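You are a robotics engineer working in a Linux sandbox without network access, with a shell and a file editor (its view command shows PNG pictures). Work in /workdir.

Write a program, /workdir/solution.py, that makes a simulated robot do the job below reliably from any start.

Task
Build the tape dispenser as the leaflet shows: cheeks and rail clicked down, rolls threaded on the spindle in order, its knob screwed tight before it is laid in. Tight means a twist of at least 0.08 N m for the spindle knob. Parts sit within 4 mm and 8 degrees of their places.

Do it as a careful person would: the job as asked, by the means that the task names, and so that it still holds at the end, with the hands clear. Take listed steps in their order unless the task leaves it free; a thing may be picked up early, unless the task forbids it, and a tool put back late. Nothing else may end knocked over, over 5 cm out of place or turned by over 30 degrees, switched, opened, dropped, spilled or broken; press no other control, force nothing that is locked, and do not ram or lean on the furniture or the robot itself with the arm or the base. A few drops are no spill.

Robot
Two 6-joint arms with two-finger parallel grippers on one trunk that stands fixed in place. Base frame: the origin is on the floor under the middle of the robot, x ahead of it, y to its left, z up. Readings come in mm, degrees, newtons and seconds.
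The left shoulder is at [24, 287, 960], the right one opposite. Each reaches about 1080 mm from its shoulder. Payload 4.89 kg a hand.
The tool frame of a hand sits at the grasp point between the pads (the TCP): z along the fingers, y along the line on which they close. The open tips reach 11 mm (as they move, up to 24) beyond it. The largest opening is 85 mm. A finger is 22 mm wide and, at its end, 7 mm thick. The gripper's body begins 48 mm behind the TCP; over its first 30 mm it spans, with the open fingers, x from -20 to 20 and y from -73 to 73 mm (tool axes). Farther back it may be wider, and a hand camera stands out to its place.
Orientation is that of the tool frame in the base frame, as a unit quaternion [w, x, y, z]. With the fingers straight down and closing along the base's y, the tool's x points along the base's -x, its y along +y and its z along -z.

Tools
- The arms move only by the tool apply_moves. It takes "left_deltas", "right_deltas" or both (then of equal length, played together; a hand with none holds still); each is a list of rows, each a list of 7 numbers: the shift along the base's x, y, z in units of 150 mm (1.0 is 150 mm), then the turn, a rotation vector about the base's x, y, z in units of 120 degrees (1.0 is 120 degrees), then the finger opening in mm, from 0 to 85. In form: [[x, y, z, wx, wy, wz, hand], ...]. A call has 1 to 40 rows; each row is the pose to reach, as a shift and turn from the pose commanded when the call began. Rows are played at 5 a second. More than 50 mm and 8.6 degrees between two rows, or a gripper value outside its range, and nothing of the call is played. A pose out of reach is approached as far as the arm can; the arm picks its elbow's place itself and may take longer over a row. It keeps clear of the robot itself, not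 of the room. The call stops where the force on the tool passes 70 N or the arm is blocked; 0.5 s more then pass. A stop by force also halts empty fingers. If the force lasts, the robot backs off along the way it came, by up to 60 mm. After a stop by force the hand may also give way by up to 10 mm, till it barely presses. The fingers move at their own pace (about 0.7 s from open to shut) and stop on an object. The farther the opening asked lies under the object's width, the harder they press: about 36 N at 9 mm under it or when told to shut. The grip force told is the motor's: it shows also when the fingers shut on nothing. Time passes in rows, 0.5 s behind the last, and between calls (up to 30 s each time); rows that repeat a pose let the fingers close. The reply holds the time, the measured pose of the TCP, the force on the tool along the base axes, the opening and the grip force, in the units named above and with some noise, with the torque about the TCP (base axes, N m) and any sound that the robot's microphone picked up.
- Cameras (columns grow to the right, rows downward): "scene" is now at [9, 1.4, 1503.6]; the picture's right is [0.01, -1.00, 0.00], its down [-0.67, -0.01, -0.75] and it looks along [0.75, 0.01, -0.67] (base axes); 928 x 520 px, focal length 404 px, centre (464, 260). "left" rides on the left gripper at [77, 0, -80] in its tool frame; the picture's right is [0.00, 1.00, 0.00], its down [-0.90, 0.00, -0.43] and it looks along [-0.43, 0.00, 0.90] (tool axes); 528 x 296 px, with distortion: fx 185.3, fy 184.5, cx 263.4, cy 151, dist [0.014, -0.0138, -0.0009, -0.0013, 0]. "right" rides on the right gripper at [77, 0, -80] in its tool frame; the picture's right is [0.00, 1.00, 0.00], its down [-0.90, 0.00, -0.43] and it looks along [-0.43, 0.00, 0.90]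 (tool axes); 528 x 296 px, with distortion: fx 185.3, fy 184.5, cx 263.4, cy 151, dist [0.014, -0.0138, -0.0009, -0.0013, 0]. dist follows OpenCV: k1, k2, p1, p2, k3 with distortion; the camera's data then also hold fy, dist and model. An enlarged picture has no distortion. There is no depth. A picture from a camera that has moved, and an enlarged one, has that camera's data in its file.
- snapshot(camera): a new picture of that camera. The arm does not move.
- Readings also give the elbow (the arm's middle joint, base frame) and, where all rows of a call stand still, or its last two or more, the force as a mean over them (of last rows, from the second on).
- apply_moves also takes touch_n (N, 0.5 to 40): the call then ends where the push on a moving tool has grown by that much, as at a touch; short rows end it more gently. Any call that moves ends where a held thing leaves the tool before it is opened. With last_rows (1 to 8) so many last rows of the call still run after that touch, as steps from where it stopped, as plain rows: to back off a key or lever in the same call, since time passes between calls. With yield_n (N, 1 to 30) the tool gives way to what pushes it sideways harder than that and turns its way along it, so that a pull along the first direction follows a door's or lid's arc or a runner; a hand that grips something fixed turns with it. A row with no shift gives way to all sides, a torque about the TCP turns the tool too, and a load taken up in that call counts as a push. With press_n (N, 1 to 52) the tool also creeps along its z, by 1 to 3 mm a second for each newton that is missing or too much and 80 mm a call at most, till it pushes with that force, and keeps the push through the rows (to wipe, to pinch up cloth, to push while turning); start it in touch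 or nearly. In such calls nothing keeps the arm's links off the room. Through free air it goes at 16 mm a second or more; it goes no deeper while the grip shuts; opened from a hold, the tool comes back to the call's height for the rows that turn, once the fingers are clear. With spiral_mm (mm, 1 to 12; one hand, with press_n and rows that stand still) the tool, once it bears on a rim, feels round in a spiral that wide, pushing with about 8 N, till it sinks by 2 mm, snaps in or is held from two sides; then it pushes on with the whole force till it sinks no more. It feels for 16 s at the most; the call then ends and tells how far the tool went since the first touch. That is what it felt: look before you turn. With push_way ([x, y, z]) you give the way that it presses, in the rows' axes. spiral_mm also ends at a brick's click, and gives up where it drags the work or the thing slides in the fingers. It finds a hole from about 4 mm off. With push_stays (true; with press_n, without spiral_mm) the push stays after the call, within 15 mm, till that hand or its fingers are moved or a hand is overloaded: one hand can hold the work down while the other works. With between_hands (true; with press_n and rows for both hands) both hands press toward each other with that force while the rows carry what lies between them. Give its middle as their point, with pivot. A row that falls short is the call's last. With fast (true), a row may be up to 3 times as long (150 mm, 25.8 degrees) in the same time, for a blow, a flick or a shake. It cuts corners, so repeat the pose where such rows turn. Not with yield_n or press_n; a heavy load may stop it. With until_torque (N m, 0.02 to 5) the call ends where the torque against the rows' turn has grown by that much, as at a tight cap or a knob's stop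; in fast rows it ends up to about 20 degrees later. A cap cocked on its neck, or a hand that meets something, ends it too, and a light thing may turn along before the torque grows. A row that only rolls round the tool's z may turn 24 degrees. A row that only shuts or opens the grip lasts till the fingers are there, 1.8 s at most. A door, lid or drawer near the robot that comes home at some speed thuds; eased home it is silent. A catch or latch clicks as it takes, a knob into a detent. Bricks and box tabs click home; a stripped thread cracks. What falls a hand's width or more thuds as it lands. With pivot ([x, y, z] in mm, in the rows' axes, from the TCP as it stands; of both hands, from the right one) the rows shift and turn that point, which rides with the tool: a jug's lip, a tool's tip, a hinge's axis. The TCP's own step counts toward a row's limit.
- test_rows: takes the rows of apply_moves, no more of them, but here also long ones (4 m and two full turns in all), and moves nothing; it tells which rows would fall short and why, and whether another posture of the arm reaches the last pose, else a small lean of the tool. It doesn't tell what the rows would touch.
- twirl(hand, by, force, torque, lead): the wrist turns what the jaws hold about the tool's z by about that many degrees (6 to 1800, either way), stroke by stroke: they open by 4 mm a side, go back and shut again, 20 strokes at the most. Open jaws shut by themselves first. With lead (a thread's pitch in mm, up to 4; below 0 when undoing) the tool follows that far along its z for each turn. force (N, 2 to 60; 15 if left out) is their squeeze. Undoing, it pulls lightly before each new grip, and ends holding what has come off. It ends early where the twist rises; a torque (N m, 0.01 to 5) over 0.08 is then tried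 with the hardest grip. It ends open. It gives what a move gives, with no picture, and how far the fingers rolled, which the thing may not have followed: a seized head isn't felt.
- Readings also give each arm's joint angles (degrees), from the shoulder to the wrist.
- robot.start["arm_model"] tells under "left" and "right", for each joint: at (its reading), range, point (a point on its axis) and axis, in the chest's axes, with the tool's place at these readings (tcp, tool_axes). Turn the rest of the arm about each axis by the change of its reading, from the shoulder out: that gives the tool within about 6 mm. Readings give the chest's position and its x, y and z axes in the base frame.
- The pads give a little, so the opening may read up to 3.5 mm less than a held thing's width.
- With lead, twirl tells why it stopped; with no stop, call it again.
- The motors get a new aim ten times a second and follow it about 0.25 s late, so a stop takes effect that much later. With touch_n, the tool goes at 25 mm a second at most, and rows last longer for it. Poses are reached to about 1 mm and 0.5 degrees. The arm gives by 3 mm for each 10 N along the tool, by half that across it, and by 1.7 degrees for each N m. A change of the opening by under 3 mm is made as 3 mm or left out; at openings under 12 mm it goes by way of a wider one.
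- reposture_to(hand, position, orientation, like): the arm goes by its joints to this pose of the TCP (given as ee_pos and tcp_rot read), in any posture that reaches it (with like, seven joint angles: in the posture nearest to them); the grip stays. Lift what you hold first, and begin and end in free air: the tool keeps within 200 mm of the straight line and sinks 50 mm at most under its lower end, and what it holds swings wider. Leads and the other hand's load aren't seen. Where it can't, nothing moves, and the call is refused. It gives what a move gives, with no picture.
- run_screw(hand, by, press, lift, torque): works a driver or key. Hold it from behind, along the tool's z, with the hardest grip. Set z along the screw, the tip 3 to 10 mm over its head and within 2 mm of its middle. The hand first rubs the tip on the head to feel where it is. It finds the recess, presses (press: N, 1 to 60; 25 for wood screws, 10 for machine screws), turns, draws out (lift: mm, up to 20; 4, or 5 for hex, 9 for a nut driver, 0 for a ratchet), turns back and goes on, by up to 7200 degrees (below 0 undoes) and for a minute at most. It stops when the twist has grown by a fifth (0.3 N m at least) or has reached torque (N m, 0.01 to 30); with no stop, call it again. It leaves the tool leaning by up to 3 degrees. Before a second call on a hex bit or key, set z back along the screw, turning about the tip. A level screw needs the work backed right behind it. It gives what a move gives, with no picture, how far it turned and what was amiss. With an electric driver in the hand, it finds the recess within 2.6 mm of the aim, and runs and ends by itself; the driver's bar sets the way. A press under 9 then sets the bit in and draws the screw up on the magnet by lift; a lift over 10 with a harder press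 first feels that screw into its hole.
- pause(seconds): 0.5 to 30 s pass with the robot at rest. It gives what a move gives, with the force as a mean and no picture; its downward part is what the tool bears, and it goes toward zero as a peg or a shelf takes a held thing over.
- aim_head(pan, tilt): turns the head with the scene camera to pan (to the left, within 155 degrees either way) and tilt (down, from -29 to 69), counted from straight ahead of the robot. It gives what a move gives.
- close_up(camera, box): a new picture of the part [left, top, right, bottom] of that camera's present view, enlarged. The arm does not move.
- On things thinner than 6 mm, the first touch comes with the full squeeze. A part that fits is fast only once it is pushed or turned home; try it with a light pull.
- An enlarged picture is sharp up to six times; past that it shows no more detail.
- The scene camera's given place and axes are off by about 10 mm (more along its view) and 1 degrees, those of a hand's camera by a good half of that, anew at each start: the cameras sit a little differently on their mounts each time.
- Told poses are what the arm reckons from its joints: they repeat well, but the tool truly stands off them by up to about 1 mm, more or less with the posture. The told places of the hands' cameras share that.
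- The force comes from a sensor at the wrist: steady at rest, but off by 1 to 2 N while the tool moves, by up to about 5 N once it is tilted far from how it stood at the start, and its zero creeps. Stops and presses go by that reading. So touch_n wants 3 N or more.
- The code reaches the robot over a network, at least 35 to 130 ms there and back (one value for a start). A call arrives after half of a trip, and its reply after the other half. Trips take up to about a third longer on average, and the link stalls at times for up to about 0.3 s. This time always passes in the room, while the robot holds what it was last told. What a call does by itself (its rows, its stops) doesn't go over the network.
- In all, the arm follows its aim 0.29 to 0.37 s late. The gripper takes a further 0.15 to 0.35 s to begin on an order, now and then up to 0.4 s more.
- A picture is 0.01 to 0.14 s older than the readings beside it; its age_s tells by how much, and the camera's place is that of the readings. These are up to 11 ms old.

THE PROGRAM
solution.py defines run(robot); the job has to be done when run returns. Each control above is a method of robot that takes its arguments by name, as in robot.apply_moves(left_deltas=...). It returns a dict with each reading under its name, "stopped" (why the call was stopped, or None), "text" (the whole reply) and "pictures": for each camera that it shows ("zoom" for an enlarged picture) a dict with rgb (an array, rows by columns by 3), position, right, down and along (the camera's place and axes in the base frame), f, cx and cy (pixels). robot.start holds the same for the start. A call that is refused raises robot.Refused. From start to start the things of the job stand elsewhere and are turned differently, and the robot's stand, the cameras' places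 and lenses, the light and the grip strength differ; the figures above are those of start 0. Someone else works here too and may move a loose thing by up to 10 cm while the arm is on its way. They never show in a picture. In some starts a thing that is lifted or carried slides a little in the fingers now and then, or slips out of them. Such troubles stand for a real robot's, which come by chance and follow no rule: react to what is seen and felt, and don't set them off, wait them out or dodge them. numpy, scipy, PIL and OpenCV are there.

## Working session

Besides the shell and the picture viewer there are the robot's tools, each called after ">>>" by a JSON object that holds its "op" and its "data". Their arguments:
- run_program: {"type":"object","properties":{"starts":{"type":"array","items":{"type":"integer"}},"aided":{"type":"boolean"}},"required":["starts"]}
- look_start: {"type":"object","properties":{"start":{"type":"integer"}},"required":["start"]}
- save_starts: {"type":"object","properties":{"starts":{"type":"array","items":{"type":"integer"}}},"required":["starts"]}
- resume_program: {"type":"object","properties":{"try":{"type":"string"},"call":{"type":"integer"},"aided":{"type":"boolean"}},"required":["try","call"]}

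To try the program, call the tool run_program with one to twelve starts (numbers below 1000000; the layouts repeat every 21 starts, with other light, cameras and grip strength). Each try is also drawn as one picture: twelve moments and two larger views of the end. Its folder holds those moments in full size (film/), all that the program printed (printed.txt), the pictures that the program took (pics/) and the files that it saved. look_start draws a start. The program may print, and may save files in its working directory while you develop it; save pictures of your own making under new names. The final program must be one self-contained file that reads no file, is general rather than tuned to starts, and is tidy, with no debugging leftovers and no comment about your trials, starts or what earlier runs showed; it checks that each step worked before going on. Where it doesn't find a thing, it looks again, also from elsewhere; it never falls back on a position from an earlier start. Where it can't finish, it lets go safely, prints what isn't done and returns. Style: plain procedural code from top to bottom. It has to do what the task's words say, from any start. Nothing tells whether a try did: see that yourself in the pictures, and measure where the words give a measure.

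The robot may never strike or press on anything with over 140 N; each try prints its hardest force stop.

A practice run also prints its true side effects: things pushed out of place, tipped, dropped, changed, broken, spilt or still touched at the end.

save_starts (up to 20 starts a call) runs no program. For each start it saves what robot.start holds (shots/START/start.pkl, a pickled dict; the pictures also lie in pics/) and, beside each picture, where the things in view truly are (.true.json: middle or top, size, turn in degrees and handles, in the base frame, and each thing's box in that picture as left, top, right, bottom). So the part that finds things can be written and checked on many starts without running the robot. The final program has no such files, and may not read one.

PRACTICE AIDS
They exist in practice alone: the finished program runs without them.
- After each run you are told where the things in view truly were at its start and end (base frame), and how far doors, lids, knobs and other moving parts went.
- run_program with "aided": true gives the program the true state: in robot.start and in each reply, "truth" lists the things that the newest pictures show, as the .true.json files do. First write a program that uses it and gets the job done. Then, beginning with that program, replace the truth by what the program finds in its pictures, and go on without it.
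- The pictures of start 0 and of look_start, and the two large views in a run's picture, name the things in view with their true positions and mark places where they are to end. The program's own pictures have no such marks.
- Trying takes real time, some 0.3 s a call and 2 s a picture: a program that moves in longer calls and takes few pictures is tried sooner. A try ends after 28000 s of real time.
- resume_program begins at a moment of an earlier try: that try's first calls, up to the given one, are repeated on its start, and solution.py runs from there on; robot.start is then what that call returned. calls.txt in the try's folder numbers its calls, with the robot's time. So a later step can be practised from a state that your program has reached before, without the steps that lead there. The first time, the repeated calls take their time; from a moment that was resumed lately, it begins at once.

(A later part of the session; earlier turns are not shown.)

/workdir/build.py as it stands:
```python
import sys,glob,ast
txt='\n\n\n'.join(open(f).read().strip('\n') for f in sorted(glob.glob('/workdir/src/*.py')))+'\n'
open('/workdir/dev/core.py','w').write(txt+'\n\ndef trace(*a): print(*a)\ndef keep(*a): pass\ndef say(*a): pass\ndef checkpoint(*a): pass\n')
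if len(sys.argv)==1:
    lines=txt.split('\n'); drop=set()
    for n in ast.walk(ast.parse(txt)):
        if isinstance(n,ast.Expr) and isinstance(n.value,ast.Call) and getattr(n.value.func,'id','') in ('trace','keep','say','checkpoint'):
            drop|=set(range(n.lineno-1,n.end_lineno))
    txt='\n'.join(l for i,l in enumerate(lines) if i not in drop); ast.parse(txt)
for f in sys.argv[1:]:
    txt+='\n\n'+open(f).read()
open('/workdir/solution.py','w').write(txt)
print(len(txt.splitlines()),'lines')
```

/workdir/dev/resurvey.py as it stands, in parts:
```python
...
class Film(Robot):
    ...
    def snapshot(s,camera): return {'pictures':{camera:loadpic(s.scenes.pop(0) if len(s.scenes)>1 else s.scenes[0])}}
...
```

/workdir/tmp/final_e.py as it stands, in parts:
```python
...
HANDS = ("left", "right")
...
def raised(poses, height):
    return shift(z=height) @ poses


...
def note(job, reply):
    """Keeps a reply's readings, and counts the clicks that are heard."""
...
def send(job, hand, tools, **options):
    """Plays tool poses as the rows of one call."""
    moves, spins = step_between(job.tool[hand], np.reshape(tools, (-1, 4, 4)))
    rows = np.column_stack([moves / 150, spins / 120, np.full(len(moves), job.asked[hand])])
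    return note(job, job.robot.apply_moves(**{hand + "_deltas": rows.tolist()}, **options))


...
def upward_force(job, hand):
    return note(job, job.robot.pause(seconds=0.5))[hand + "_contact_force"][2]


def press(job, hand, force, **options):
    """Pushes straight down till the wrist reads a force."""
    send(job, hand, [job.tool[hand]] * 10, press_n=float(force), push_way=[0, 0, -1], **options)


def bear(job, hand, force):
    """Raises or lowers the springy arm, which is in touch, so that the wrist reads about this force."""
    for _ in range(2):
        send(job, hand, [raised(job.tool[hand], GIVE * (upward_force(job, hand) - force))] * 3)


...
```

View /workdir/runs/076_start941/film.png

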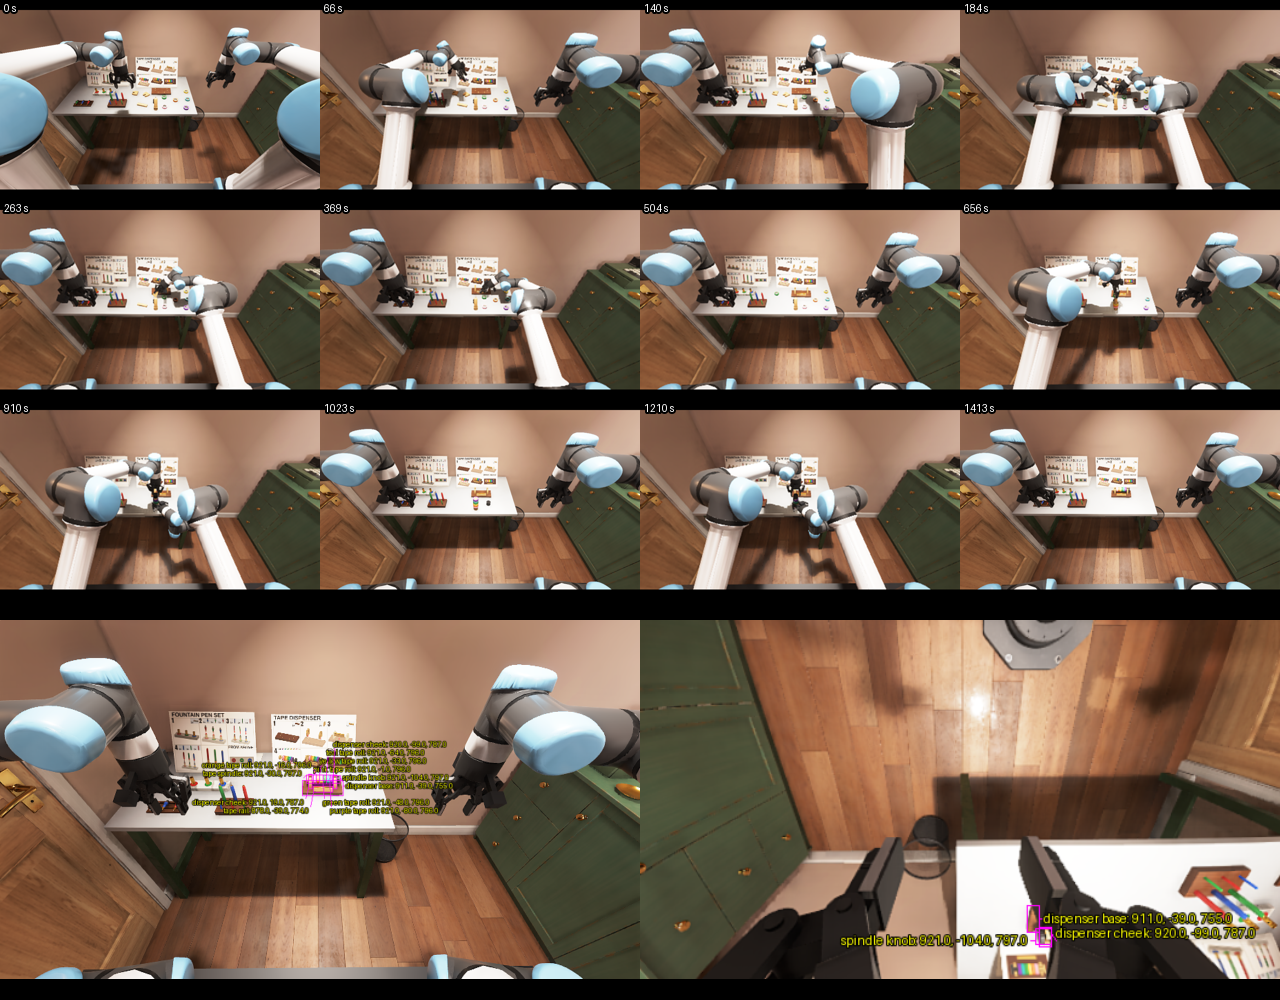

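```bash
cd /workdir && sed -n 128,146p runs/076_start941/calls.txt | tr '\n' ';'; cat > exp/e.py <<'EOF'
def run(robot):
    job = SimpleNamespace(robot=robot, tool={}, opening={}, asked={}, clicks=0, girth=0.0)
    r = note(job, robot.start)
    hand = min(HANDS, key=lambda h: job.opening[h])
    job.asked[hand] = 0.0

    def show(tag):
        r = job.reply
        print(tag, hand, np.round(job.tool[hand][:3, 3], 1), np.round(job.tool[hand][:3, 2], 2), r[hand + '_contact_force'], r[hand + '_ft_torque'], r[hand + '_finger_gap'], 'heard', r.get('heard'))

    def truth():
        r = robot.snapshot(camera=hand)
        t = r.get('truth', [])
        t = t['things'] if isinstance(t, dict) else t
        for x in t:
            if any(k in x['name'] for k in ('rail', 'base', 'cheek')): print('   ', {k: v for k, v in x.items() if 'box' not in k})

    show('start'); truth()
    for f in (24, 27):
        press(job, hand, f); show(f'press {f}'); truth()
    bear(job, hand, 0); show('bear'); truth()
    send(job, hand, [raised(job.tool[hand], 4)] * 3); upward_force(job, hand); show('pull'); truth()
    send(job, hand, [raised(job.tool[hand], -4)] * 3); show('back')
EOF
python build.py exp/dump.py exp/e.py
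```

```text
128 347.1 s close_up;129 350.2 s apply_moves;130 351.2 s apply_moves;131 352.3 s pause;132 354.3 s apply_moves;133 356.9 s apply_moves;134 359.3 s apply_moves;135 362.0 s apply_moves;136 364.6 s apply_moves;137 365.7 s pause;138 366.9 s apply_moves;139 368.0 s pause;140 369.2 s apply_moves;141 370.9 s apply_moves;142 373.6 s apply_moves;143 373.6 s close_up;144 378.9 s apply_moves;145 378.9 s close_up;146 379.0 s close_up;2556 lines
```

>>> {"op": "resume_program", "data": {"try": "076_start941", "call": 136, "aided": true}}

```text
start 941: the program ran to its end; ended at 379 s after 14 calls; force stops 0; side effects: washi base is still touched; washi rail is still touched; picture: runs/077_start941/film.png
truly, at the start (base frame, mm): dispenser base middle [950.0, -40.0, 755.0], turned -90.0 degrees; tape spindle middle [720.0, 10.0, 809.0], turned 49.0 degrees; pink tape roll middle [742.0, -67.0, 747.0], turned -150.0 degrees; orange tape roll middle [828.0, -170.0, 747.0], turned 134.0 degrees; yellow tape roll middle [955.0, -291.0, 747.0], turned -109.0 degrees; green tape roll middle [866.0, -67.0, 747.0], turned -85.0 degrees; teal tape roll middle [841.0, -285.0, 747.0], turned 69.0 degrees; purple tape roll middle [729.0, -253.0, 747.0], turned -87.0 degrees; dispenser cheek middle [904.0, 107.0, 747.0], turned 126.0 degrees; dispenser cheek middle [925.0, 216.0, 747.0], turned 73.0 degrees; tape rail middle [763.0, 130.0, 747.0], turned 74.0 degrees; spindle knob middle [802.0, 18.0, 756.0], turned 25.0 degrees; red pen barrel middle [805.0, 300.0, 805.0], turned 180.0 degrees; green ink cartridge middle [755.0, 300.0, 775.0], turned 180.0 degrees; blue pen barrel middle [805.0, 350.0, 805.0], turned 180.0 degrees; red ink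 cartridge middle [755.0, 350.0, 775.0], turned 180.0 degrees
truly, at the end (base frame, mm): dispenser base middle [951.0, -40.0, 756.0], turned -90.0 degrees; tape spindle middle [720.0, 10.0, 809.0], turned 49.0 degrees; pink tape roll middle [742.0, -67.0, 747.0], turned -150.0 degrees; orange tape roll middle [828.0, -170.0, 747.0], turned 134.0 degrees; yellow tape roll middle [955.0, -291.0, 747.0], turned -109.0 degrees; green tape roll middle [866.0, -67.0, 747.0], turned -85.0 degrees; teal tape roll middle [841.0, -285.0, 747.0], turned 69.0 degrees; purple tape roll middle [729.0, -253.0, 747.0], turned -87.0 degrees; dispenser cheek middle [961.0, 19.0, 787.0], turned 90.0 degrees; dispenser cheek middle [960.0, -99.0, 787.0], turned 90.0 degrees; tape rail middle [918.0, -40.0, 773.0], turned 90.0 degrees; spindle knob middle [802.0, 18.0, 756.0], turned 25.0 degrees; leaflet middle [1115.0, 3.0, 873.0], turned -89.0 degrees; red pen barrel middle [805.0, 300.0, 805.0], turned 180.0 degrees; green ink cartridge middle [755.0, 300.0, 775.0], turned 180.0 degrees; blue pen barrel middle [805.0, 350.0, 805.0], turned 180.0 degrees
.0, 'tilt': 0, 'foot_top_z': [761.0, 813.0]}
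    {'name': 'dispenser cheek', 'centre': [960.0, -100.0, 787.0], 'size': [14.0, 54.0, 52.0], 'yaw': 90.0, 'tilt': 0, 'foot_top_z': [761.0, 813.0]}
    {'name': 'tape rail', 'centre': [917.0, -41.0, 773.0], 'size': [90.0, 14.0, 24.0], 'yaw': 90.0, 'tilt': 1, 'foot_top_z': [761.0, 785.0]}
press 27 right [917.  -39.4 786.4] [ 0.02  0.73 -0.69] [-5.6, -0.7, 26.8] [0.13, 0.5, 0.02] 14.0 heard None
    {'name': 'dispenser base', 'centre': [950.0, -41.0, 755.0], 'size': [190.0, 90.0, 31.0], 'yaw': -90.0, 'tilt': 0, 'foot_top_z': [740.0, 771.0]}
    {'name': 'dispenser cheek', 'centre': [960.0, 18.0, 787.0], 'size': [14.0, 54.0, 52.0], 'yaw': 90.0, 'tilt': 0, 'foot_top_z': [761.0, 813.0]}
    {'name': 'dispenser cheek', 'centre': [960.0, -100.0, 787.0], 'size': [14.0, 54.0, 52.0], 'yaw': 90.0, 'tilt': 0, 'foot_top_z': [761.0, 813.0]}
    {'name': 'tape rail', 'centre': [917.0, -41.0, 773.0], 'size': [90.0, 14.0, 24.0], 'yaw': 90.0, 'tilt': 1, 'foot_top_z': [761.0, 785.0]}
bear right [917.  -39.2 786.5] [ 0.02  0.72 -0.69] [1.5, -1.1, -1.0] [0.12, 0.32, 0.1] 14.0 heard None
    {'name': 'dispenser base', 'centre': [950.0, -41.0, 755.0], 'size': [190.0, 90.0, 31.0], 'yaw': -90.0, 'tilt': 0, 'foot_top_z': [740.0, 771.0]}
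    {'name': 'dispenser cheek', 'centre': [960.0, 18.0, 787.0], 'size': [14.0, 54.0, 52.0], 'yaw': 90.0, 'tilt': 0, 'foot_top_z': [761.0, 813.0]}
    {'name': 'dispenser cheek', 'centre': [960.0, -100.0, 787.0], 'size': [14.0, 54.0, 52.0], 'yaw': 90.0, 'tilt': 0, 'foot_top_z': [761.0, 813.0]}
    {'name': 'tape rail', 'centre': [917.0, -41.0, 773.0], 'size': [90.0, 14.0, 24.0], 'yaw': 90.0, 'tilt': 1, 'foot_top_z': [761.0, 785.0]}
pull right [916.7 -38.7 789.9] [ 0.02  0.72 -0.7 ] [0.5, -1.2, -4.8] [0.06, 0.32, 0.03] 14.0 heard None
    {'name': 'dispenser base', 'centre': [950.0, -40.0, 759.0], 'size': [190.0, 90.0, 31.0], 'yaw': -90.0, 'tilt': 0, 'foot_top_z': [743.0, 775.0]}
    {'name': 'dispenser cheek', 'centre': [960.0, 19.0, 790.0], 'size': [14.0, 54.0, 52.0], 'yaw': 90.0, 'tilt': 0, 'foot_top_z': [764.0, 816.0]}
    {'name': 'dispenser cheek', 'centre': [960.0, -99.0, 791.0], 'size': [14.0, 54.0, 52.0], 'yaw': 90.0, 'tilt': 0, 'foot_top_z': [765.0, 817.0]}
    {'name': 'tape rail', 'centre': [917.0, -40.0, 777.0], 'size': [90.0, 14.0, 24.0], 'yaw': 90.0, 'tilt': 1, 'foot_top_z': [765.0, 788.0]}
back right [917.5 -39.  786.7] [ 0.02  0.72 -0.69] [0.7, -0.6, -3.5] [0.14, 0.4, 0.15] 14.0 heard None
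```

```bash
cd /workdir && cat src/80_steps.py
```

```text
# ---------------------------------------------------------------- the steps of the leaflet

TIGHT = 0.15
BASE_LEEWAY = 40.0


def attach(job, name, host, seat):
    """A part that is in its place counts as a piece of its host from then on."""
    SHAPES[host] = SHAPES[host] + [carried(solid, seat, name not in ROLLS) for solid in SHAPES[kind_of(name)]]
    skin.cache_clear()
    bounds_of.cache_clear()
    job.loose.remove(name)
    job.things.pop(name, None)
    job.seats[name] = host, seat


def hover_over(job, hand, host, seat, height):
    """Holds the load over its seat on a host, after a close look at both from there or from beside it."""
    above = tool_for(job, hand, raised(job.things[host] @ seat, height))
    offsets = np.vstack([np.zeros(3), ring(45, 0, 35), ring(70, 0, 55)])
    poses = np.array([shift(*offset) @ above for offset in offsets])
    room = clearance(job, hand, poses, job.opening[hand], job.load[hand])
    trials = [supposing(job, tool={hand: pose}) for pose in poses]
    focus = place(above @ job.load[hand].grip, middle_of(kind_of(job.load[hand].name)))
    sight = np.array([share_in_sight(trial, whole_view(trial, hand), host, focus) for trial in trials])
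    worth = sight - np.linalg.norm(offsets, axis=1) / 500 - 2 * (room < min(room[0] - 1, 10))
    travel(job, hand, poses[np.argmax(worth + waver(job, len(poses)) / 2)])
    look_at_load(job, hand, [hand])
    look_again(job, hand, host)
    glide(job, hand, tool_for(job, hand, raised(job.things[host] @ seat, height)))


def look_from_aside(job, hand, host):
    """The free hand looks at the load and its host together, along the line on which the pads close. That shows
    how far forward the load sits, which its own hand's camera can hardly tell."""
    load, pose, closing = job.load[hand], held_pose(job, hand), job.tool[hand][:3, 1]
    kind, trial = kind_of(load.name), supposing(job, things={load.name: pose})
    middle = place(pose, middle_of(kind))

    def rate(view):
        ray = middle - view.told[:3, 3]
        sight = min(share_in_sight(trial, view, load.name), share_in_sight(job, view, host, middle))
        return sight * (unit(ray) @ closing) ** 2 - np.linalg.norm(ray) / 2000

    view = go_and_look(job, points_round(middle - 20 * Z, 30 + size_of(kind) / 2), rate)
    found = view and find_again(job, host, view, 8, 0)
    if found:
        keep(job, host, view, job.things[host], found.pose)
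        look_at_load(job, hand, [view.camera])
        ray, seen = (middle - view.told[:3, 3]) * [1, 1, 0], held_pose(job, hand)
        drift = place(found.pose @ inverse(job.things[host]), middle) - middle
        drift += ray * ((place(seen, middle_of(kind)) - middle - drift) @ closing) / (ray @ closing)
        load.grip = inverse(job.tool[hand]) @ shift(*-drift) @ seen
        trace("aside", np.round(drift, 1), np.round(place(held_pose(job, hand), middle_of(kind)) - middle, 1), np.round(unit(ray) @ closing, 2))
    if view:
        park(job, view.camera)


def bring_down(job, hand, host, seat, height, slack, rim=0.0, shifts=(0,)):
    """Lowers the load into its seat, to within `slack`, and returns what the wrist read before it touched. If it
    lands lower than `rim`, it is pushed and feels round for the hole. It is tried at `shifts` along the host's x."""
    name = job.load[hand].name
    job.seats[name] = host, seat
    for _ in range(3):
        hover_over(job, hand, host, seat, height)
        if name == "spindle" or name != "knob" and job.setbacks:
            look_from_aside(job, hand, host)
        for goal in [job.things[host] @ shift(along) @ seat for along in shifts]:
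            glide(job, hand, tool_for(job, hand, raised(goal, height)))
            free = upward_force(job, hand)
            above = lower(job, hand, goal)
            for options in ({}, {"spiral_mm": 4}):
                if slack < above < rim:
                    press(job, hand, free + 10, **options)
                    check_load(job, hand)
                    above = height_over(job, hand, goal)
                    trace("pressed to", round(above, 1))
            if -7 < above < slack:
                return free
            if feel_to(job, hand, raised(job.tool[hand], height - height_over(job, hand, goal)), 9):
                raise Setback(f"the {name} is stuck")
        job.setbacks += 1
    raise Setback(f"the {name} does not go into its place")


def top_grasps(kind):
    """Grasps of a cheek or the rail by its faces, from above when it stands."""
    points = {"cheek": [(0, 0, 27)], "rail": [(x, 0, 15) for x in (-24, -12, 0, 12, 24)]}[kind]
    return [pinch(point, -Z, sign * Y, 14, tilt, 9)
            for point, sign, tilt in product(points, (1, -1), range(-45, 46, 15))]


def free_seats(job, name):
    """The poses on the base that a cheek or the rail may still take, each either way round."""
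    taken = [seat for other, (_, seat) in job.seats.items() if other not in job.loose]
    return np.array([seat @ turn(Z, yaw) for seat in SEATS[kind_of(name)] for yaw in (0, 180)
                     if all(apart(seat, other)[0] > 1 for other in taken)])


def plan_mounting(job, name):
    """Chooses a seat for a cheek or the rail, and the hand and grasp that set it there. A part that doesn't
    stand is picked up by the other hand and handed over."""
    pose, kind, plans = job.things[name], kind_of(name), []
    goals, seconds = job.things["base"] @ free_seats(job, name), top_grasps(kind)
    if pose[2, 2] > 0.9:
        return best(plan_carry(job, name, seconds, goals, 30, "base"))
    firsts = grasps_from_above(kind, pose, PINCHES[kind], range(-45, 46, 15))
    gaps = np.array([[grippers_apart(first, second) for second in seconds] for first in firsts])
    for hand in HANDS:
        picking = rate_grasps(job, OTHER[hand], pose, firsts, 30, (name, "table", "base"))
        for goal in goals if picking.max() > 0 else []:
            placing = rate_grasps(without(job, [name]), hand, goal, seconds, 30, ("base",))
            worst = np.minimum(np.minimum.outer(picking, placing), (gaps - 3) / 5)
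            for i, j in np.argwhere(worst > 0):
                first, second = firsts[i], seconds[j]
                awkward = abs(first.tilt) / 400 + abs(second.tilt) / 150 + abs(second.hold[0, 3]) / 100
                plans.append(SimpleNamespace(hand=hand, grasp=second, goal=goal, first=first,
                                             worth=worst[i, j] - awkward + waver(job)))
    for plan in sorted(plans, key=lambda plan: -plan.worth)[:12]:
        plan.meeting = meeting_place(job, name, OTHER[plan.hand], plan.first, plan.grasp)
        if plan.meeting is not None:
            return plan
    return None


def base_comfort(job):
    """How easily the hands could do the next work on the base, were no loose parts about; below zero not at all."""
    bare, base = without(job, [name for name in job.loose if name != "base"]), job.things["base"]
    name = next((name for name in CHEEKS + ["rail"] if name in job.loose), None)
    if name:
        seats, grasps = free_seats(job, name)[::2], [one for one in top_grasps(kind_of(name)) if abs(one.tilt) <= 30]
    else:
        seats, grasps = [CRADLE], grasps_from_above("spindle", STANDING, PINCHES["rolls"], range(-90, 91, 15))
    return min(max(rate_grasps(bare, hand, base @ seat, grasps, 30, ("base",)).max() for hand in HANDS)
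               for seat in seats)


def plan_drawing_base(job, goal):
    """A grasp by which the base can be drawn to a pose: a part that is on, or else two pegs in line with its middle."""
    base = job.things["base"]
    way = unit(place(inverse(base), goal[:3, 3]))
    parts = [SimpleNamespace(**dict(vars(grasp), hold=job.seats[name][1] @ grasp.hold))
             for name in CHEEKS + ["rail"] if name not in job.loose for grasp in top_grasps(kind_of(name))]
    pegs = [pinch(seat[:3, 3] + (2.5 + abs(tilt) / 20) * Z, -Z, seat[:3, 0], width, tilt, 0, -7 * np.sign(tilt))
            for kind, width in (("cheek", 37.8), ("rail", 65.8)) for seat in free_seats(job, kind)
            for tilt in range(-30, 31, 10) if abs(np.cross(seat[:3, 3], way)[2]) < 45]
    points, grasps = place(straight(base, goal, 12), skin("base", 9.0)[0]).reshape(-1, 3), parts or pegs
    room = room_at(without(job, ["base"]), points, ("table", *LEAFLETS)).min()
    return best(plan_carry(job, "base", grasps, goal[None], 20, "table")) if grasps and room > 6 else None


def handier_base_poses(job):
    """Poses a little nearer than where the base first stood, clear of what stays; the least turned come first."""
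    base, fixed = job.things["base"], without(job, job.loose)
    home = min(job.home, job.home @ turn(Z, 180), key=lambda pose: apart(pose, base)[1])
    nearer = BASE_LEEWAY * unit(home[:3, 3] * [-1, -1, 0])
    goals = [shift(*place(turn(Z, way), nearer)) @ home @ turn(Z, yaw)
             for yaw, way in product((0, 10, -10, 20, -20), (0, 25, -25))]
    now, *rooms = [room_at(fixed, place(pose, skin("base", 9.0)[0]), ("table",)).min() for pose in [base] + goals]
    return [goal for goal, room in zip(goals, rooms) if room > min(now, 8)]


def draw_base(job):
    """Draws and turns the base a little if it is too far off to work on."""
    arrange(job, ["base"], lambda job: True)
    if job.home is None:
        check_on(job, "base")
        job.home = job.things["base"]
    comfort = base_comfort(job)
    trace("comfort", round(comfort, 2))
    goals = handier_base_poses(job) if comfort < 0.5 - 0.2 * job.setbacks else []
    comforts = [min(base_comfort(supposing(job, things={"base": goal})), 0.8) for goal in goals]
    if max(comforts, default=comfort) < comfort + 0.15:
        return
    goal = goals[np.argmax(comforts)]
    trace(np.round(comforts, 2))
    plan = arrange(job, ["base"], lambda job: plan_drawing_base(job, goal), ["base"])
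    trace("drag base", plan.hand, plan.grasp.tilt, plan.grasp.width, np.round(step_between(job.things["base"], goal)).tolist())
    reach_for(job, plan.hand, "base", plan.grasp)
    shut_on(job, plan.hand, "base", plan.grasp)
    glide(job, plan.hand, goal @ inverse(job.things["base"]) @ job.tool[plan.hand], 4)
    say(job, plan.hand, job.tool[plan.hand], "drawn")
    job.things["base"] = goal
    let_go(job, plan.hand)
    look_again(job, plan.hand, "base")
    park(job, plan.hand)


def press_with_fingertips(job, hand, name, grasp):
    """Where the grip can't push hard enough, the shut fingertips press on top of a part that sits on its pegs."""
    x, clicks = np.copysign(13, -grasp.hold[0, 2]) if name in CHEEKS else 0, job.clicks
    pose = job.things[name]
    tips = fingertips_on(place(pose, (x, 0, bounds_of(kind_of(name))[1, 2])), pose @ grasp.hold)
    travel(job, hand, raised(tips, 35))
    set_fingers(job, hand, 0)
    glide(job, hand, raised(tips, 15), 8)
    free = upward_force(job, hand)
    if feel_to(job, hand, raised(tips, -5), 4):
        for force in (30, 42):
            if job.clicks == clicks:
                press(job, hand, free + force)
        bear(job, hand, free)
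    glide(job, hand, raised(tips, 35))


def resists_pull(job, hand, name, grasp):
    """Tries a part that sits on its pegs with a light pull: if it is fast, the base's weight comes on the hand."""
    reach_for(job, hand, name, grasp)
    free = upward_force(job, hand)
    shut_on(job, hand, name, grasp)
    start = job.tool[hand]
    send(job, hand, [raised(start, 4)] * 3)
    pull = free - upward_force(job, hand)
    trace("pull", round(pull, 1))
    send(job, hand, [start] * 3)
    let_go(job, hand)
    return pull > 2.5


def on_its_seat(job, name):
    """Whether a part that is still loose rests where it was to go."""
    host, seat = job.seats.get(name, (None, None))
    return {name, host} <= job.things.keys() and apart(job.things[name], job.things[host] @ seat)[0] < 7


def set_on_pegs(job, name):
    """Brings a cheek or the rail onto its pegs and pushes it down as hard as the grip allows."""
    draw_base(job)
    if name == "rail":
        arrange(job, [name], lambda job: True)
        if not rail_holes_down(job):
            move_aside(job, name, lambda job: True)
            raise Setback("the rail's holes could not be seen")
    plan = arrange(job, [name, "base"], lambda job: plan_mounting(job, name))
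    hand, seat = plan.hand, inverse(job.things["base"]) @ plan.goal
    trace(name, hand, plan.grasp.tilt, round(plan.worth, 2))
    if hasattr(plan, "meeting"):
        take(job, OTHER[hand], name, plan.first)
        hand_over(job, OTHER[hand], plan.grasp, plan.meeting)
    else:
        take(job, hand, name, plan.grasp)
    job.clicks = 0
    free = bring_down(job, hand, "base", seat, 24, 7, PEG_HEIGHT + 4)
    job.things[name], job.load[hand] = job.things["base"] @ seat, None
    for force in (14, 19, 23):
        if not job.clicks:
            press(job, hand, free + force)
    bear(job, hand, free)
    let_go(job, hand)
    look_again(job, hand, "base")
    job.things[name] = job.things["base"] @ seat


def mount(job, name):
    """Clicks a cheek or the rail down on its pegs. Where no click is heard, it is tried with a light pull."""
    if not on_its_seat(job, name):
        set_on_pegs(job, name)
    if not job.clicks:
        plan = arrange(job, [name], lambda job: best(plan_carry(job, name, top_grasps(kind_of(name)),
                                                                job.things[name][None], 30, "base")), [name])
        park(job, OTHER[plan.hand])
        press_with_fingertips(job, plan.hand, name, plan.grasp)
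        if not job.clicks and not resists_pull(job, plan.hand, name, plan.grasp):
            raise Setback(f"the {name} is not fast")
    attach(job, name, *job.seats[name])


def plan_holding(job, turner):
    """How the other hand holds the rolls down from the side while one hand turns the knob; None if it can't."""
    spindle, holder = job.things["spindle"], OTHER[turner]
    turning = spindle @ shift(z=BARREL_TOP) @ SPINS[::3] @ pinch(PINCHES["knob"][0][0], -Z, X, 36, 0, 10).hold
    room = clearance(job, turner, turning, 54, None, ("spindle",), True)
    coming = ease(job, turner, turning, 54, 35, ("spindle", "table")).max()
    if spindle[2, 2] < 0.9 or coming <= 0 or np.sum(room > -99) < 6 or room[room > -99].min() < 4:
        return None
    sides = grasps_from_above("spindle", spindle, PINCHES["rolls"], (-80, -73, -66, -60, 80, 88))
    ratings = np.minimum(rate_grasps(job, holder, spindle, sides, 0, ("spindle", "table")), 2 * coming)
    for tool in turning[room > -99]:
        good, trial = np.flatnonzero(ratings > 0), supposing(job, tool={turner: tool}, opening={turner: 46})
        ways = np.array([backed(spindle @ sides[index].hold, back) for index in good for back in (0, 50)])
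        gaps = clearance(trial, holder, ways, 62, None, job.things).reshape(-1, 2).min(1)
        ratings[good] = np.minimum(ratings[good], (gaps - 4) / 15)
    worth = np.where(ratings > 0, ratings + waver(job, len(sides)), 0)
    return SimpleNamespace(hand=turner, side=sides[worth.argmax()], worth=ratings.max()) if worth.max() > 0 else None


def stand_spindle(job):
    """Sees to it that the spindle stands where both hands can screw the knob on; while it is bare, with some ease."""
    def suits(job):
        least = max(0.3 - 0.15 * job.setbacks, 0) if ROLLS[0] in job.loose else 0
        plans = (plan_holding(without(job, ROLLS + ["knob"]), hand) for hand in HANDS)
        return any(plan and plan.worth > least for plan in plans)

    arrange(job, ["spindle"], suits)


def thread_roll(job, name):
    seat = shift(z=FLANGE_TOP + ROLL_HEIGHT * ROLLS.index(name))
    lift = STUD_TOP + 10 - seat[2, 3]

    def plan_threading(job):
        grasps = grasps_from_above("roll", job.things[name], PINCHES["roll"], (-45, -30, -15, 0, 15, 30, 38, 45, 52))
        upright = job.things[name][2, 2] > 0.9
        return upright and best(plan_carry(job, name, grasps, job.things["spindle"] @ seat @ SPINS, lift, "spindle"))

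    stand_spindle(job)
    hand = None
    if not on_its_seat(job, name):
        plan = arrange(job, [name, "spindle"], plan_threading)
        hand, way = plan.hand, inverse(job.things["spindle"]) @ plan.goal
        trace(name, hand, plan.grasp.tilt, round(plan.worth, 2))
        take(job, hand, name, plan.grasp)
        bring_down(job, hand, "spindle", way, lift, BARREL_TOP - seat[2, 3] - 10)
        if height_over(job, hand, job.things["spindle"] @ seat) > 7:
            job.last_seen[name] = held_pose(job, hand)[:3, 3]
            let_go(job, hand)
            raise Setback(f"the {name} caught on the barrel")
    attach(job, name, "spindle", seat)
    TINTS["spindle"] = ANY_COLOUR
    if hand:
        let_go(job, hand)


def plan_screwing(job):
    """Chooses the hand that brings and turns the knob, and how the other one holds the rolls down meanwhile."""
    plans, seats = [], job.things["spindle"] @ shift(z=BARREL_TOP) @ SPINS
    trial = job if "knob" in job.loose else supposing(job, things={"knob": seats[0]})
    tops = grasps_from_above("knob", trial.things["knob"], PINCHES["knob"], [0])
    for hand in HANDS if trial.things["knob"][2, 2] > 0.9 else []:
        carries = plan_carry(trial, "knob", tops, seats, 35, "spindle", [hand])
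        holding = plan_holding(without(job, ["knob"]), hand) if carries else None
        if holding:
            plan = min(carries, key=lambda plan: abs(joints_for(hand, plan.goal @ plan.grasp.hold)[0, 5]))
            plan.side, plan.worth = holding.side, min(plan.worth, holding.worth)
            plans.append(plan)
    return best(plans)


def twirl(job, hand, degrees):
    """Turns the knob by so much or till it is tight, and keeps count. Returns why it was stopped, if it was."""
    for _ in range(6):
        sign, stretch = float(np.sign(degrees)), float(np.clip(degrees, -1440, 1440))
        reply = note(job, job.robot.twirl(hand=hand, by=stretch, lead=sign, torque=TIGHT))
        say(job, hand, job.tool[hand], "twirl")
        rolled = sign * abs(reply["fingers rolled"])
        job.asked[hand], job.knob_turns, degrees = job.opening[hand], job.knob_turns + rolled / 360, degrees - rolled
        if reply["stopped"] or sign * degrees < 20:
            break
    return reply["stopped"]


def screw_knob(job):
    """One hand presses the rolls on the spindle's flange to keep it still, while the other screws the knob tight."""
    loose = "knob" in job.loose
    stand_spindle(job)
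    plan = arrange(job, ["knob", "spindle"] if loose else ["spindle"], plan_screwing)
    turner, holder, seat = plan.hand, OTHER[plan.hand], inverse(job.things["spindle"]) @ plan.goal
    trace("knob", turner, plan.side.tilt, round(plan.worth, 2))
    if loose:
        take(job, turner, "knob", plan.grasp)
    else:
        open_to(job, turner, plan.grasp.opening)
    travel(job, turner, raised(plan.goal, 25) @ plan.grasp.hold)
    reach_for(job, holder, "spindle", plan.side)
    shut_on(job, holder, "spindle", plan.side)
    free = upward_force(job, holder)
    press(job, holder, free + 20, push_stays=True)
    if loose:
        bring_down(job, turner, "spindle", seat, 22, 9.5, STUD_TOP - BARREL_TOP + 3)
        attach(job, "knob", "spindle", seat)
        job.load[turner] = None
    else:
        move_in(job, turner, job.things["spindle"] @ seat @ raised(plan.grasp.hold, 3))
    stopped = twirl(job, turner, 4 * 1440)
    cocked = stopped and job.knob_turns < 3
    if cocked:
        twirl(job, turner, -360 * job.knob_turns - 20)
    open_to(job, turner, plan.grasp.opening)
    glide(job, turner, raised(job.tool[turner], 40))
    bear(job, holder, free)
    let_go(job, holder)
    if cocked or "torque asked" not in str(stopped):
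        raise Setback("the knob jams on its thread" if cocked else "the knob does not get tight")


def hang_by_rolls(job, hand):
    """Lifted by its middle rolls, the spindle sinks in them till its knob rests on the last one."""
    play = BARREL_TOP - FLANGE_TOP - len(ROLLS) * ROLL_HEIGHT
    job.load[hand].grip = job.load[hand].grip @ shift(z=-play)
    for solid in SHAPES["spindle"]:
        if solid.frame[2, 3] in FLANGE_TOP + ROLL_HEIGHT * np.arange(2, len(ROLLS)):
            solid.frame = raised(solid.frame, play)


def centre_rolls(job, hand):
    """The rolls have slid toward the knob, so the spindle is set a little the other way in its slots."""
    goal = shift(*-1.2 * job.things["base"][:3, 0]) @ held_pose(job, hand)
    glide(job, hand, tool_for(job, hand, raised(goal, 6)), 4)
    lower(job, hand, goal)


def lay_in(job):
    """Lays the spindle into the cheeks' slots, and checks with a hand's camera that it lies there."""
    def plan_laying(job):
        grasps = grasps_of(job, "spindle", job.things["spindle"])
        return best(plan_carry(job, "spindle", grasps, job.things["base"] @ CRADLE @ SPINS, 36, "base"))

    if not lies_in_cradle(job):
        draw_base(job)
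        plan = arrange(job, ["spindle", "base"], plan_laying)
        hand, seat = plan.hand, inverse(job.things["base"]) @ plan.goal
        trace("lay in", hand, plan.grasp.tilt, round(plan.worth, 2))
        take(job, hand, "spindle", plan.grasp)
        if held_pose(job, hand)[2, 2] > 0.9:
            hang_by_rolls(job, hand)
        bring_down(job, hand, "base", seat, 42, 5, 21, (0, 3, -3, 6, -6))
        centre_rolls(job, hand)
        job.things["spindle"] = job.things["base"] @ seat
        let_go(job, hand)
    for name in ("base", "spindle"):
        check_on(job, name)
    if not lies_in_cradle(job):
        raise Setback("the spindle does not lie in its slots")


def lies_in_cradle(job):
    if not {"base", "spindle"} <= job.things.keys():
        return False
    necks = [(0, 0, 20), (0, 0, BARREL_TOP + 13)]
    trace("cradle", np.round(place(inverse(job.things["base"] @ CRADLE) @ job.things["spindle"], necks) - necks, 1).tolist())
    return np.abs(place(job.things["spindle"], necks) - place(job.things["base"] @ CRADLE, necks)).max() < 5
```

```bash
cd /workdir && cat src/10_head.py src/40_motion.py && cat tmp/meas_end.py
```

```text
"""Builds the tape dispenser: cheeks, rail, rolls, knob, then the spindle is laid in.

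Lengths are in mm and angles in degrees. A pose is a 4 x 4 matrix in the robot's base frame.
`job` holds all that is known: the last readings, where things lie and what the hands hold.
"""
from functools import lru_cache
from itertools import product
from types import SimpleNamespace

import cv2
import numpy as np
from scipy import ndimage
from scipy.optimize import least_squares
from scipy.spatial.distance import cdist
from scipy.spatial.transform import Rotation

HANDS = ("left", "right")
OTHER = {"left": "right", "right": "left"}
X, Y, Z = np.eye(3)


class Setback(Exception):
    """A step did not work out; the text says why."""


def supposing(job, **changes):
    """The job as it would be with some items of its tables changed; None takes a thing off the table."""
    trial = SimpleNamespace(**{key: {**value, **changes[key]} if key in changes else value
                               for key, value in vars(job).items()})
    trial.things = {name: pose for name, pose in trial.things.items() if pose is not None}
    return trial


def without(job, names):
    return supposing(job, things=dict.fromkeys(names))


def waver(job, count=None):
    """Added to the worth of choices after a setback, so that the same thing isn't tried over and over."""
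    return job.chance.uniform(0, 0.3 * min(job.setbacks, 2), count)


# ---------------------------------------------------------------- poses

def unit(vectors):
    vectors = np.asarray(vectors, float)
    return vectors / np.maximum(np.linalg.norm(vectors, axis=-1, keepdims=True), 1e-9)


def shift(x=0.0, y=0.0, z=0.0):
    pose = np.eye(4)
    pose[:3, 3] = x, y, z
    return pose


def turn(axis, degrees=1.0):
    pose = np.eye(4)
    pose[:3, :3] = cv2.Rodrigues(np.radians(degrees) * np.asarray(axis, float))[0]
    return pose


def nudge(six):
    """The pose for three shifts and a rotation vector."""
    return shift(*six[:3]) @ turn(six[3:])


def backed(tools, distance):
    return tools @ shift(z=-distance)


def raised(poses, height):
    return shift(z=height) @ poses


def inverse(pose):
    return np.linalg.inv(pose)


def place(pose, points):
    """Points carried by a pose, or by each of many poses."""
    turned = np.asarray(points, float) @ np.swapaxes(pose[..., :3, :3], -1, -2)
    return turned + (pose[..., None, :3, 3] if pose.ndim > 2 else pose[:3, 3])


def step_between(start, end):
    """Shift and rotation vector, along the base axes, that lead from one pose to another."""
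    rotation = Rotation.from_matrix(end[..., :3, :3] @ np.swapaxes(start[..., :3, :3], -1, -2))
    return end[..., :3, 3] - start[..., :3, 3], rotation.as_rotvec(degrees=True)


def apart(start, end):
    """Distance and angle between two poses."""
    return [np.linalg.norm(step, axis=-1) for step in step_between(start, end)]


def straight(start, end, spacing=5.0):
    """Poses on the straight way from one pose to another."""
    move, spin = step_between(start, end)
    count = int(max(np.linalg.norm(move), 3 * np.linalg.norm(spin)) / spacing) + 2
    shares = np.linspace(0, 1, count)[:, None]
    poses = np.tile(start, (count, 1, 1))
    poses[:, :3, :3] = Rotation.from_rotvec(shares * spin, degrees=True).as_matrix() @ start[:3, :3]
    poses[:, :3, 3] += shares * move
    return poses


# ---------------------------------------------------------------- moving

def note(job, reply):
    """Keeps a reply's readings, and counts the clicks that are heard."""
    job.reply = reply
    job.clicks += any(sound in str(reply.get("heard")) for sound in ("snap", "click"))
    for hand in HANDS:
        w, x, y, z = reply[hand + "_tcp_rot"]
        job.tool[hand] = shift(*reply[hand + "_ee_pos"])
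        job.tool[hand][:3, :3] = Rotation.from_quat([x, y, z, w]).as_matrix()
        job.opening[hand] = float(np.clip(reply[hand + "_finger_gap"], 0, 85))
    return reply


def send(job, hand, tools, **options):
    """Plays tool poses as the rows of one call."""
    moves, spins = step_between(job.tool[hand], np.reshape(tools, (-1, 4, 4)))
    rows = np.column_stack([moves / 150, spins / 120, np.full(len(moves), job.asked[hand])])
    return note(job, job.robot.apply_moves(**{hand + "_deltas": rows.tolist()}, **options))


def paced(path, pace):
    """Poses along a path, at most `pace` mm from each other, closer together at both ends."""
    distances, angles = apart(path[:-1], path[1:])
    spent = np.append(0, np.cumsum(np.maximum(distances / pace, angles / min(7.5, pace / 3)) + 1e-6))
    slow = min(2.0, spent[-1] / 2)
    times = np.linspace(0, spent[-1] + 2 * slow, int(spent[-1] + 2 * slow) + 2)[1:]
    eased = np.interp(times, [0, slow, 2 * slow, times[-1] - 2 * slow + 1e-9, times[-1] - slow, times[-1]],
                      [0, slow / 4, slow, spent[-1] - slow, spent[-1] - slow / 4, spent[-1]])
    poses = []
    for position in np.interp(eased, spent, np.arange(len(path))):
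        index = min(int(position), len(path) - 2)
        move, spin = step_between(path[index], path[index + 1])
        pose = turn(spin, position - index) @ path[index]
        pose[:3, 3] = path[index, :3, 3] + (position - index) * move
        poses.append(pose)
    return np.array(poses)


def follow(job, hand, path, pace=40.0, **options):
    """Moves along a path and checks that the tool got there. If the arm was held up, it keeps farther off next time."""
    poses = paced(path, pace)
    for batch in np.array_split(poses, len(poses) // 39 + 1):
        stopped = send(job, hand, [*batch, batch[-1]], **options)["stopped"]
        if stopped:
            job.girth += 8 * ("blocked" in stopped)
            raise Setback(f"the {hand} arm was stopped: {stopped}")
    distance, angle = apart(job.tool[hand], path[-1])
    if distance > 6 or angle > 4:
        job.girth += 8
        raise Setback(f"the {hand} arm fell short by {distance:.0f} mm and {angle:.0f} degrees")


def glide(job, hand, goal, pace=15.0):
    follow(job, hand, straight(job.tool[hand], goal), pace)


def set_fingers(job, hand, opening):
    job.asked[hand] = float(np.clip(opening, 0, 85))
    return send(job, hand, [job.tool[hand]] * 2)


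def arc(hand, start, end, height):
    """A way that turns the wrist as its joints would, while the tool rises to a height and goes straight across."""
    first, last = joints_for(hand, np.array([start, end]))
    length = np.linalg.norm(end[:3, 3] - start[:3, 3])
    shares = np.linspace(0, 1, int(max(length / 14, np.abs(last - first).max() / 3)) + 2)[:, None]
    across = arm_at(hand, first + shares * (last - first))[0]
    if height is not None:
        across[:, :3, 3] = start[:3, 3] + shares * (end[:3, 3] - start[:3, 3])
        across[:, 2, 3] = np.maximum(across[:, 2, 3], height)
    return np.concatenate([straight(start, across[0], 10), across[1:-1], straight(across[-1], end, 10)])


def passable(job, hand, path, margin, rise=0.15):
    """Whether a path keeps a margin from everything; near its ends it may keep as little as they do."""
    joints = joints_for(hand, path)
    room = joint_room(joints)
    if room.min() < np.clip(room[0], -20, 0) - 3 or np.abs(np.diff(joints, axis=0)).max() > 20:
        return False
    path = path[np.argmax(room > 0):]
    clear = clearance(job, hand, path, job.opening[hand], job.load[hand])
    gone = np.append(0, np.cumsum(apart(path[:-1], path[1:])[0]))
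    wanted = np.minimum(clear[0] + rise * gone, clear[-1] + rise * (gone[-1] - gone)) - 1.5
    return bool(np.all(clear >= np.minimum(wanted, margin)))


def find_way(job, hand, goal):
    """A free path for the tool. A load is carried as low as it can be."""
    start, heights = job.tool[hand], [TABLE_HEIGHT + rise for rise in (0, 60, 90, 120, 160, 200, 250, 320)]
    ways = heights + [None] if job.load[hand] else [None] + heights
    direct = [arc(hand, start, goal, height) for height in ways]
    for path in direct:
        if passable(job, hand, path, 14):
            return path
    chance = np.random.default_rng(0)
    halfway = joints_for(hand, np.array([start, goal])).mean(0)
    stops = arm_at(hand, halfway + chance.normal(0, [14, 14, 18, 30, 25, 50], (400, 6)))[0]
    stops = stops[(stops[:, 2, 2] < UPWARD) & (clearance(job, hand, stops, job.opening[hand], job.load[hand]) > 25)]
    detours = apart(start, stops)[0] + apart(goal, stops)[0]
    for stop in stops[np.argsort(detours)][:80:2]:
        for height in (None, TABLE_HEIGHT + 120):
            path = np.concatenate([arc(hand, start, stop, height), arc(hand, stop, goal, height)])
            if passable(job, hand, path, 10):
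                return path
    for path in direct:
        if passable(job, hand, path, 6, 0.03):
            return path
    raise Setback(f"no free way for the {hand} arm")


def travel(job, hand, goal):
    follow(job, hand, find_way(job, hand, goal), 30.0 if job.load[hand] else 45.0)


def park(job, hand):
    """Takes an arm out of the head camera's way, swung outward where there is room for that."""
    goal, wide = arm_at(hand, [PARKED, PARKED + [-28, 8, -6, 2, 0, -28]])[0]
    if clearance(job, hand, wide, 85)[0] > 95:
        goal = wide
    if apart(job.tool[hand], goal)[0] > 10:
        travel(job, hand, goal)


"""each line: start, base x y yaw, then x y of spindle, six rolls, two cheeks, rail, knob"""
import sys,numpy as np
for l in sys.stdin:
    v=list(map(float,l.split()))
    if not v: continue
    a=np.radians(v[3]); R=np.array([[np.cos(a),-np.sin(a)],[np.sin(a),np.cos(a)]])
    p=(np.reshape(v[4:],(-1,2))-v[1:3])@R
    p[7:9]=p[7:9][np.argsort(p[7:9,0])]
    want=np.array([(-10.25,10)]+[(-38.75+15*i,10) for i in range(6)]+[(-59.25,10),(59.25,10),(0,-33),(62.75,10)])
    e=np.linalg.norm(p-want,axis=1)
    print(int(v[0]),'worst %.1f mm'%e.max(),e.round(1))
```

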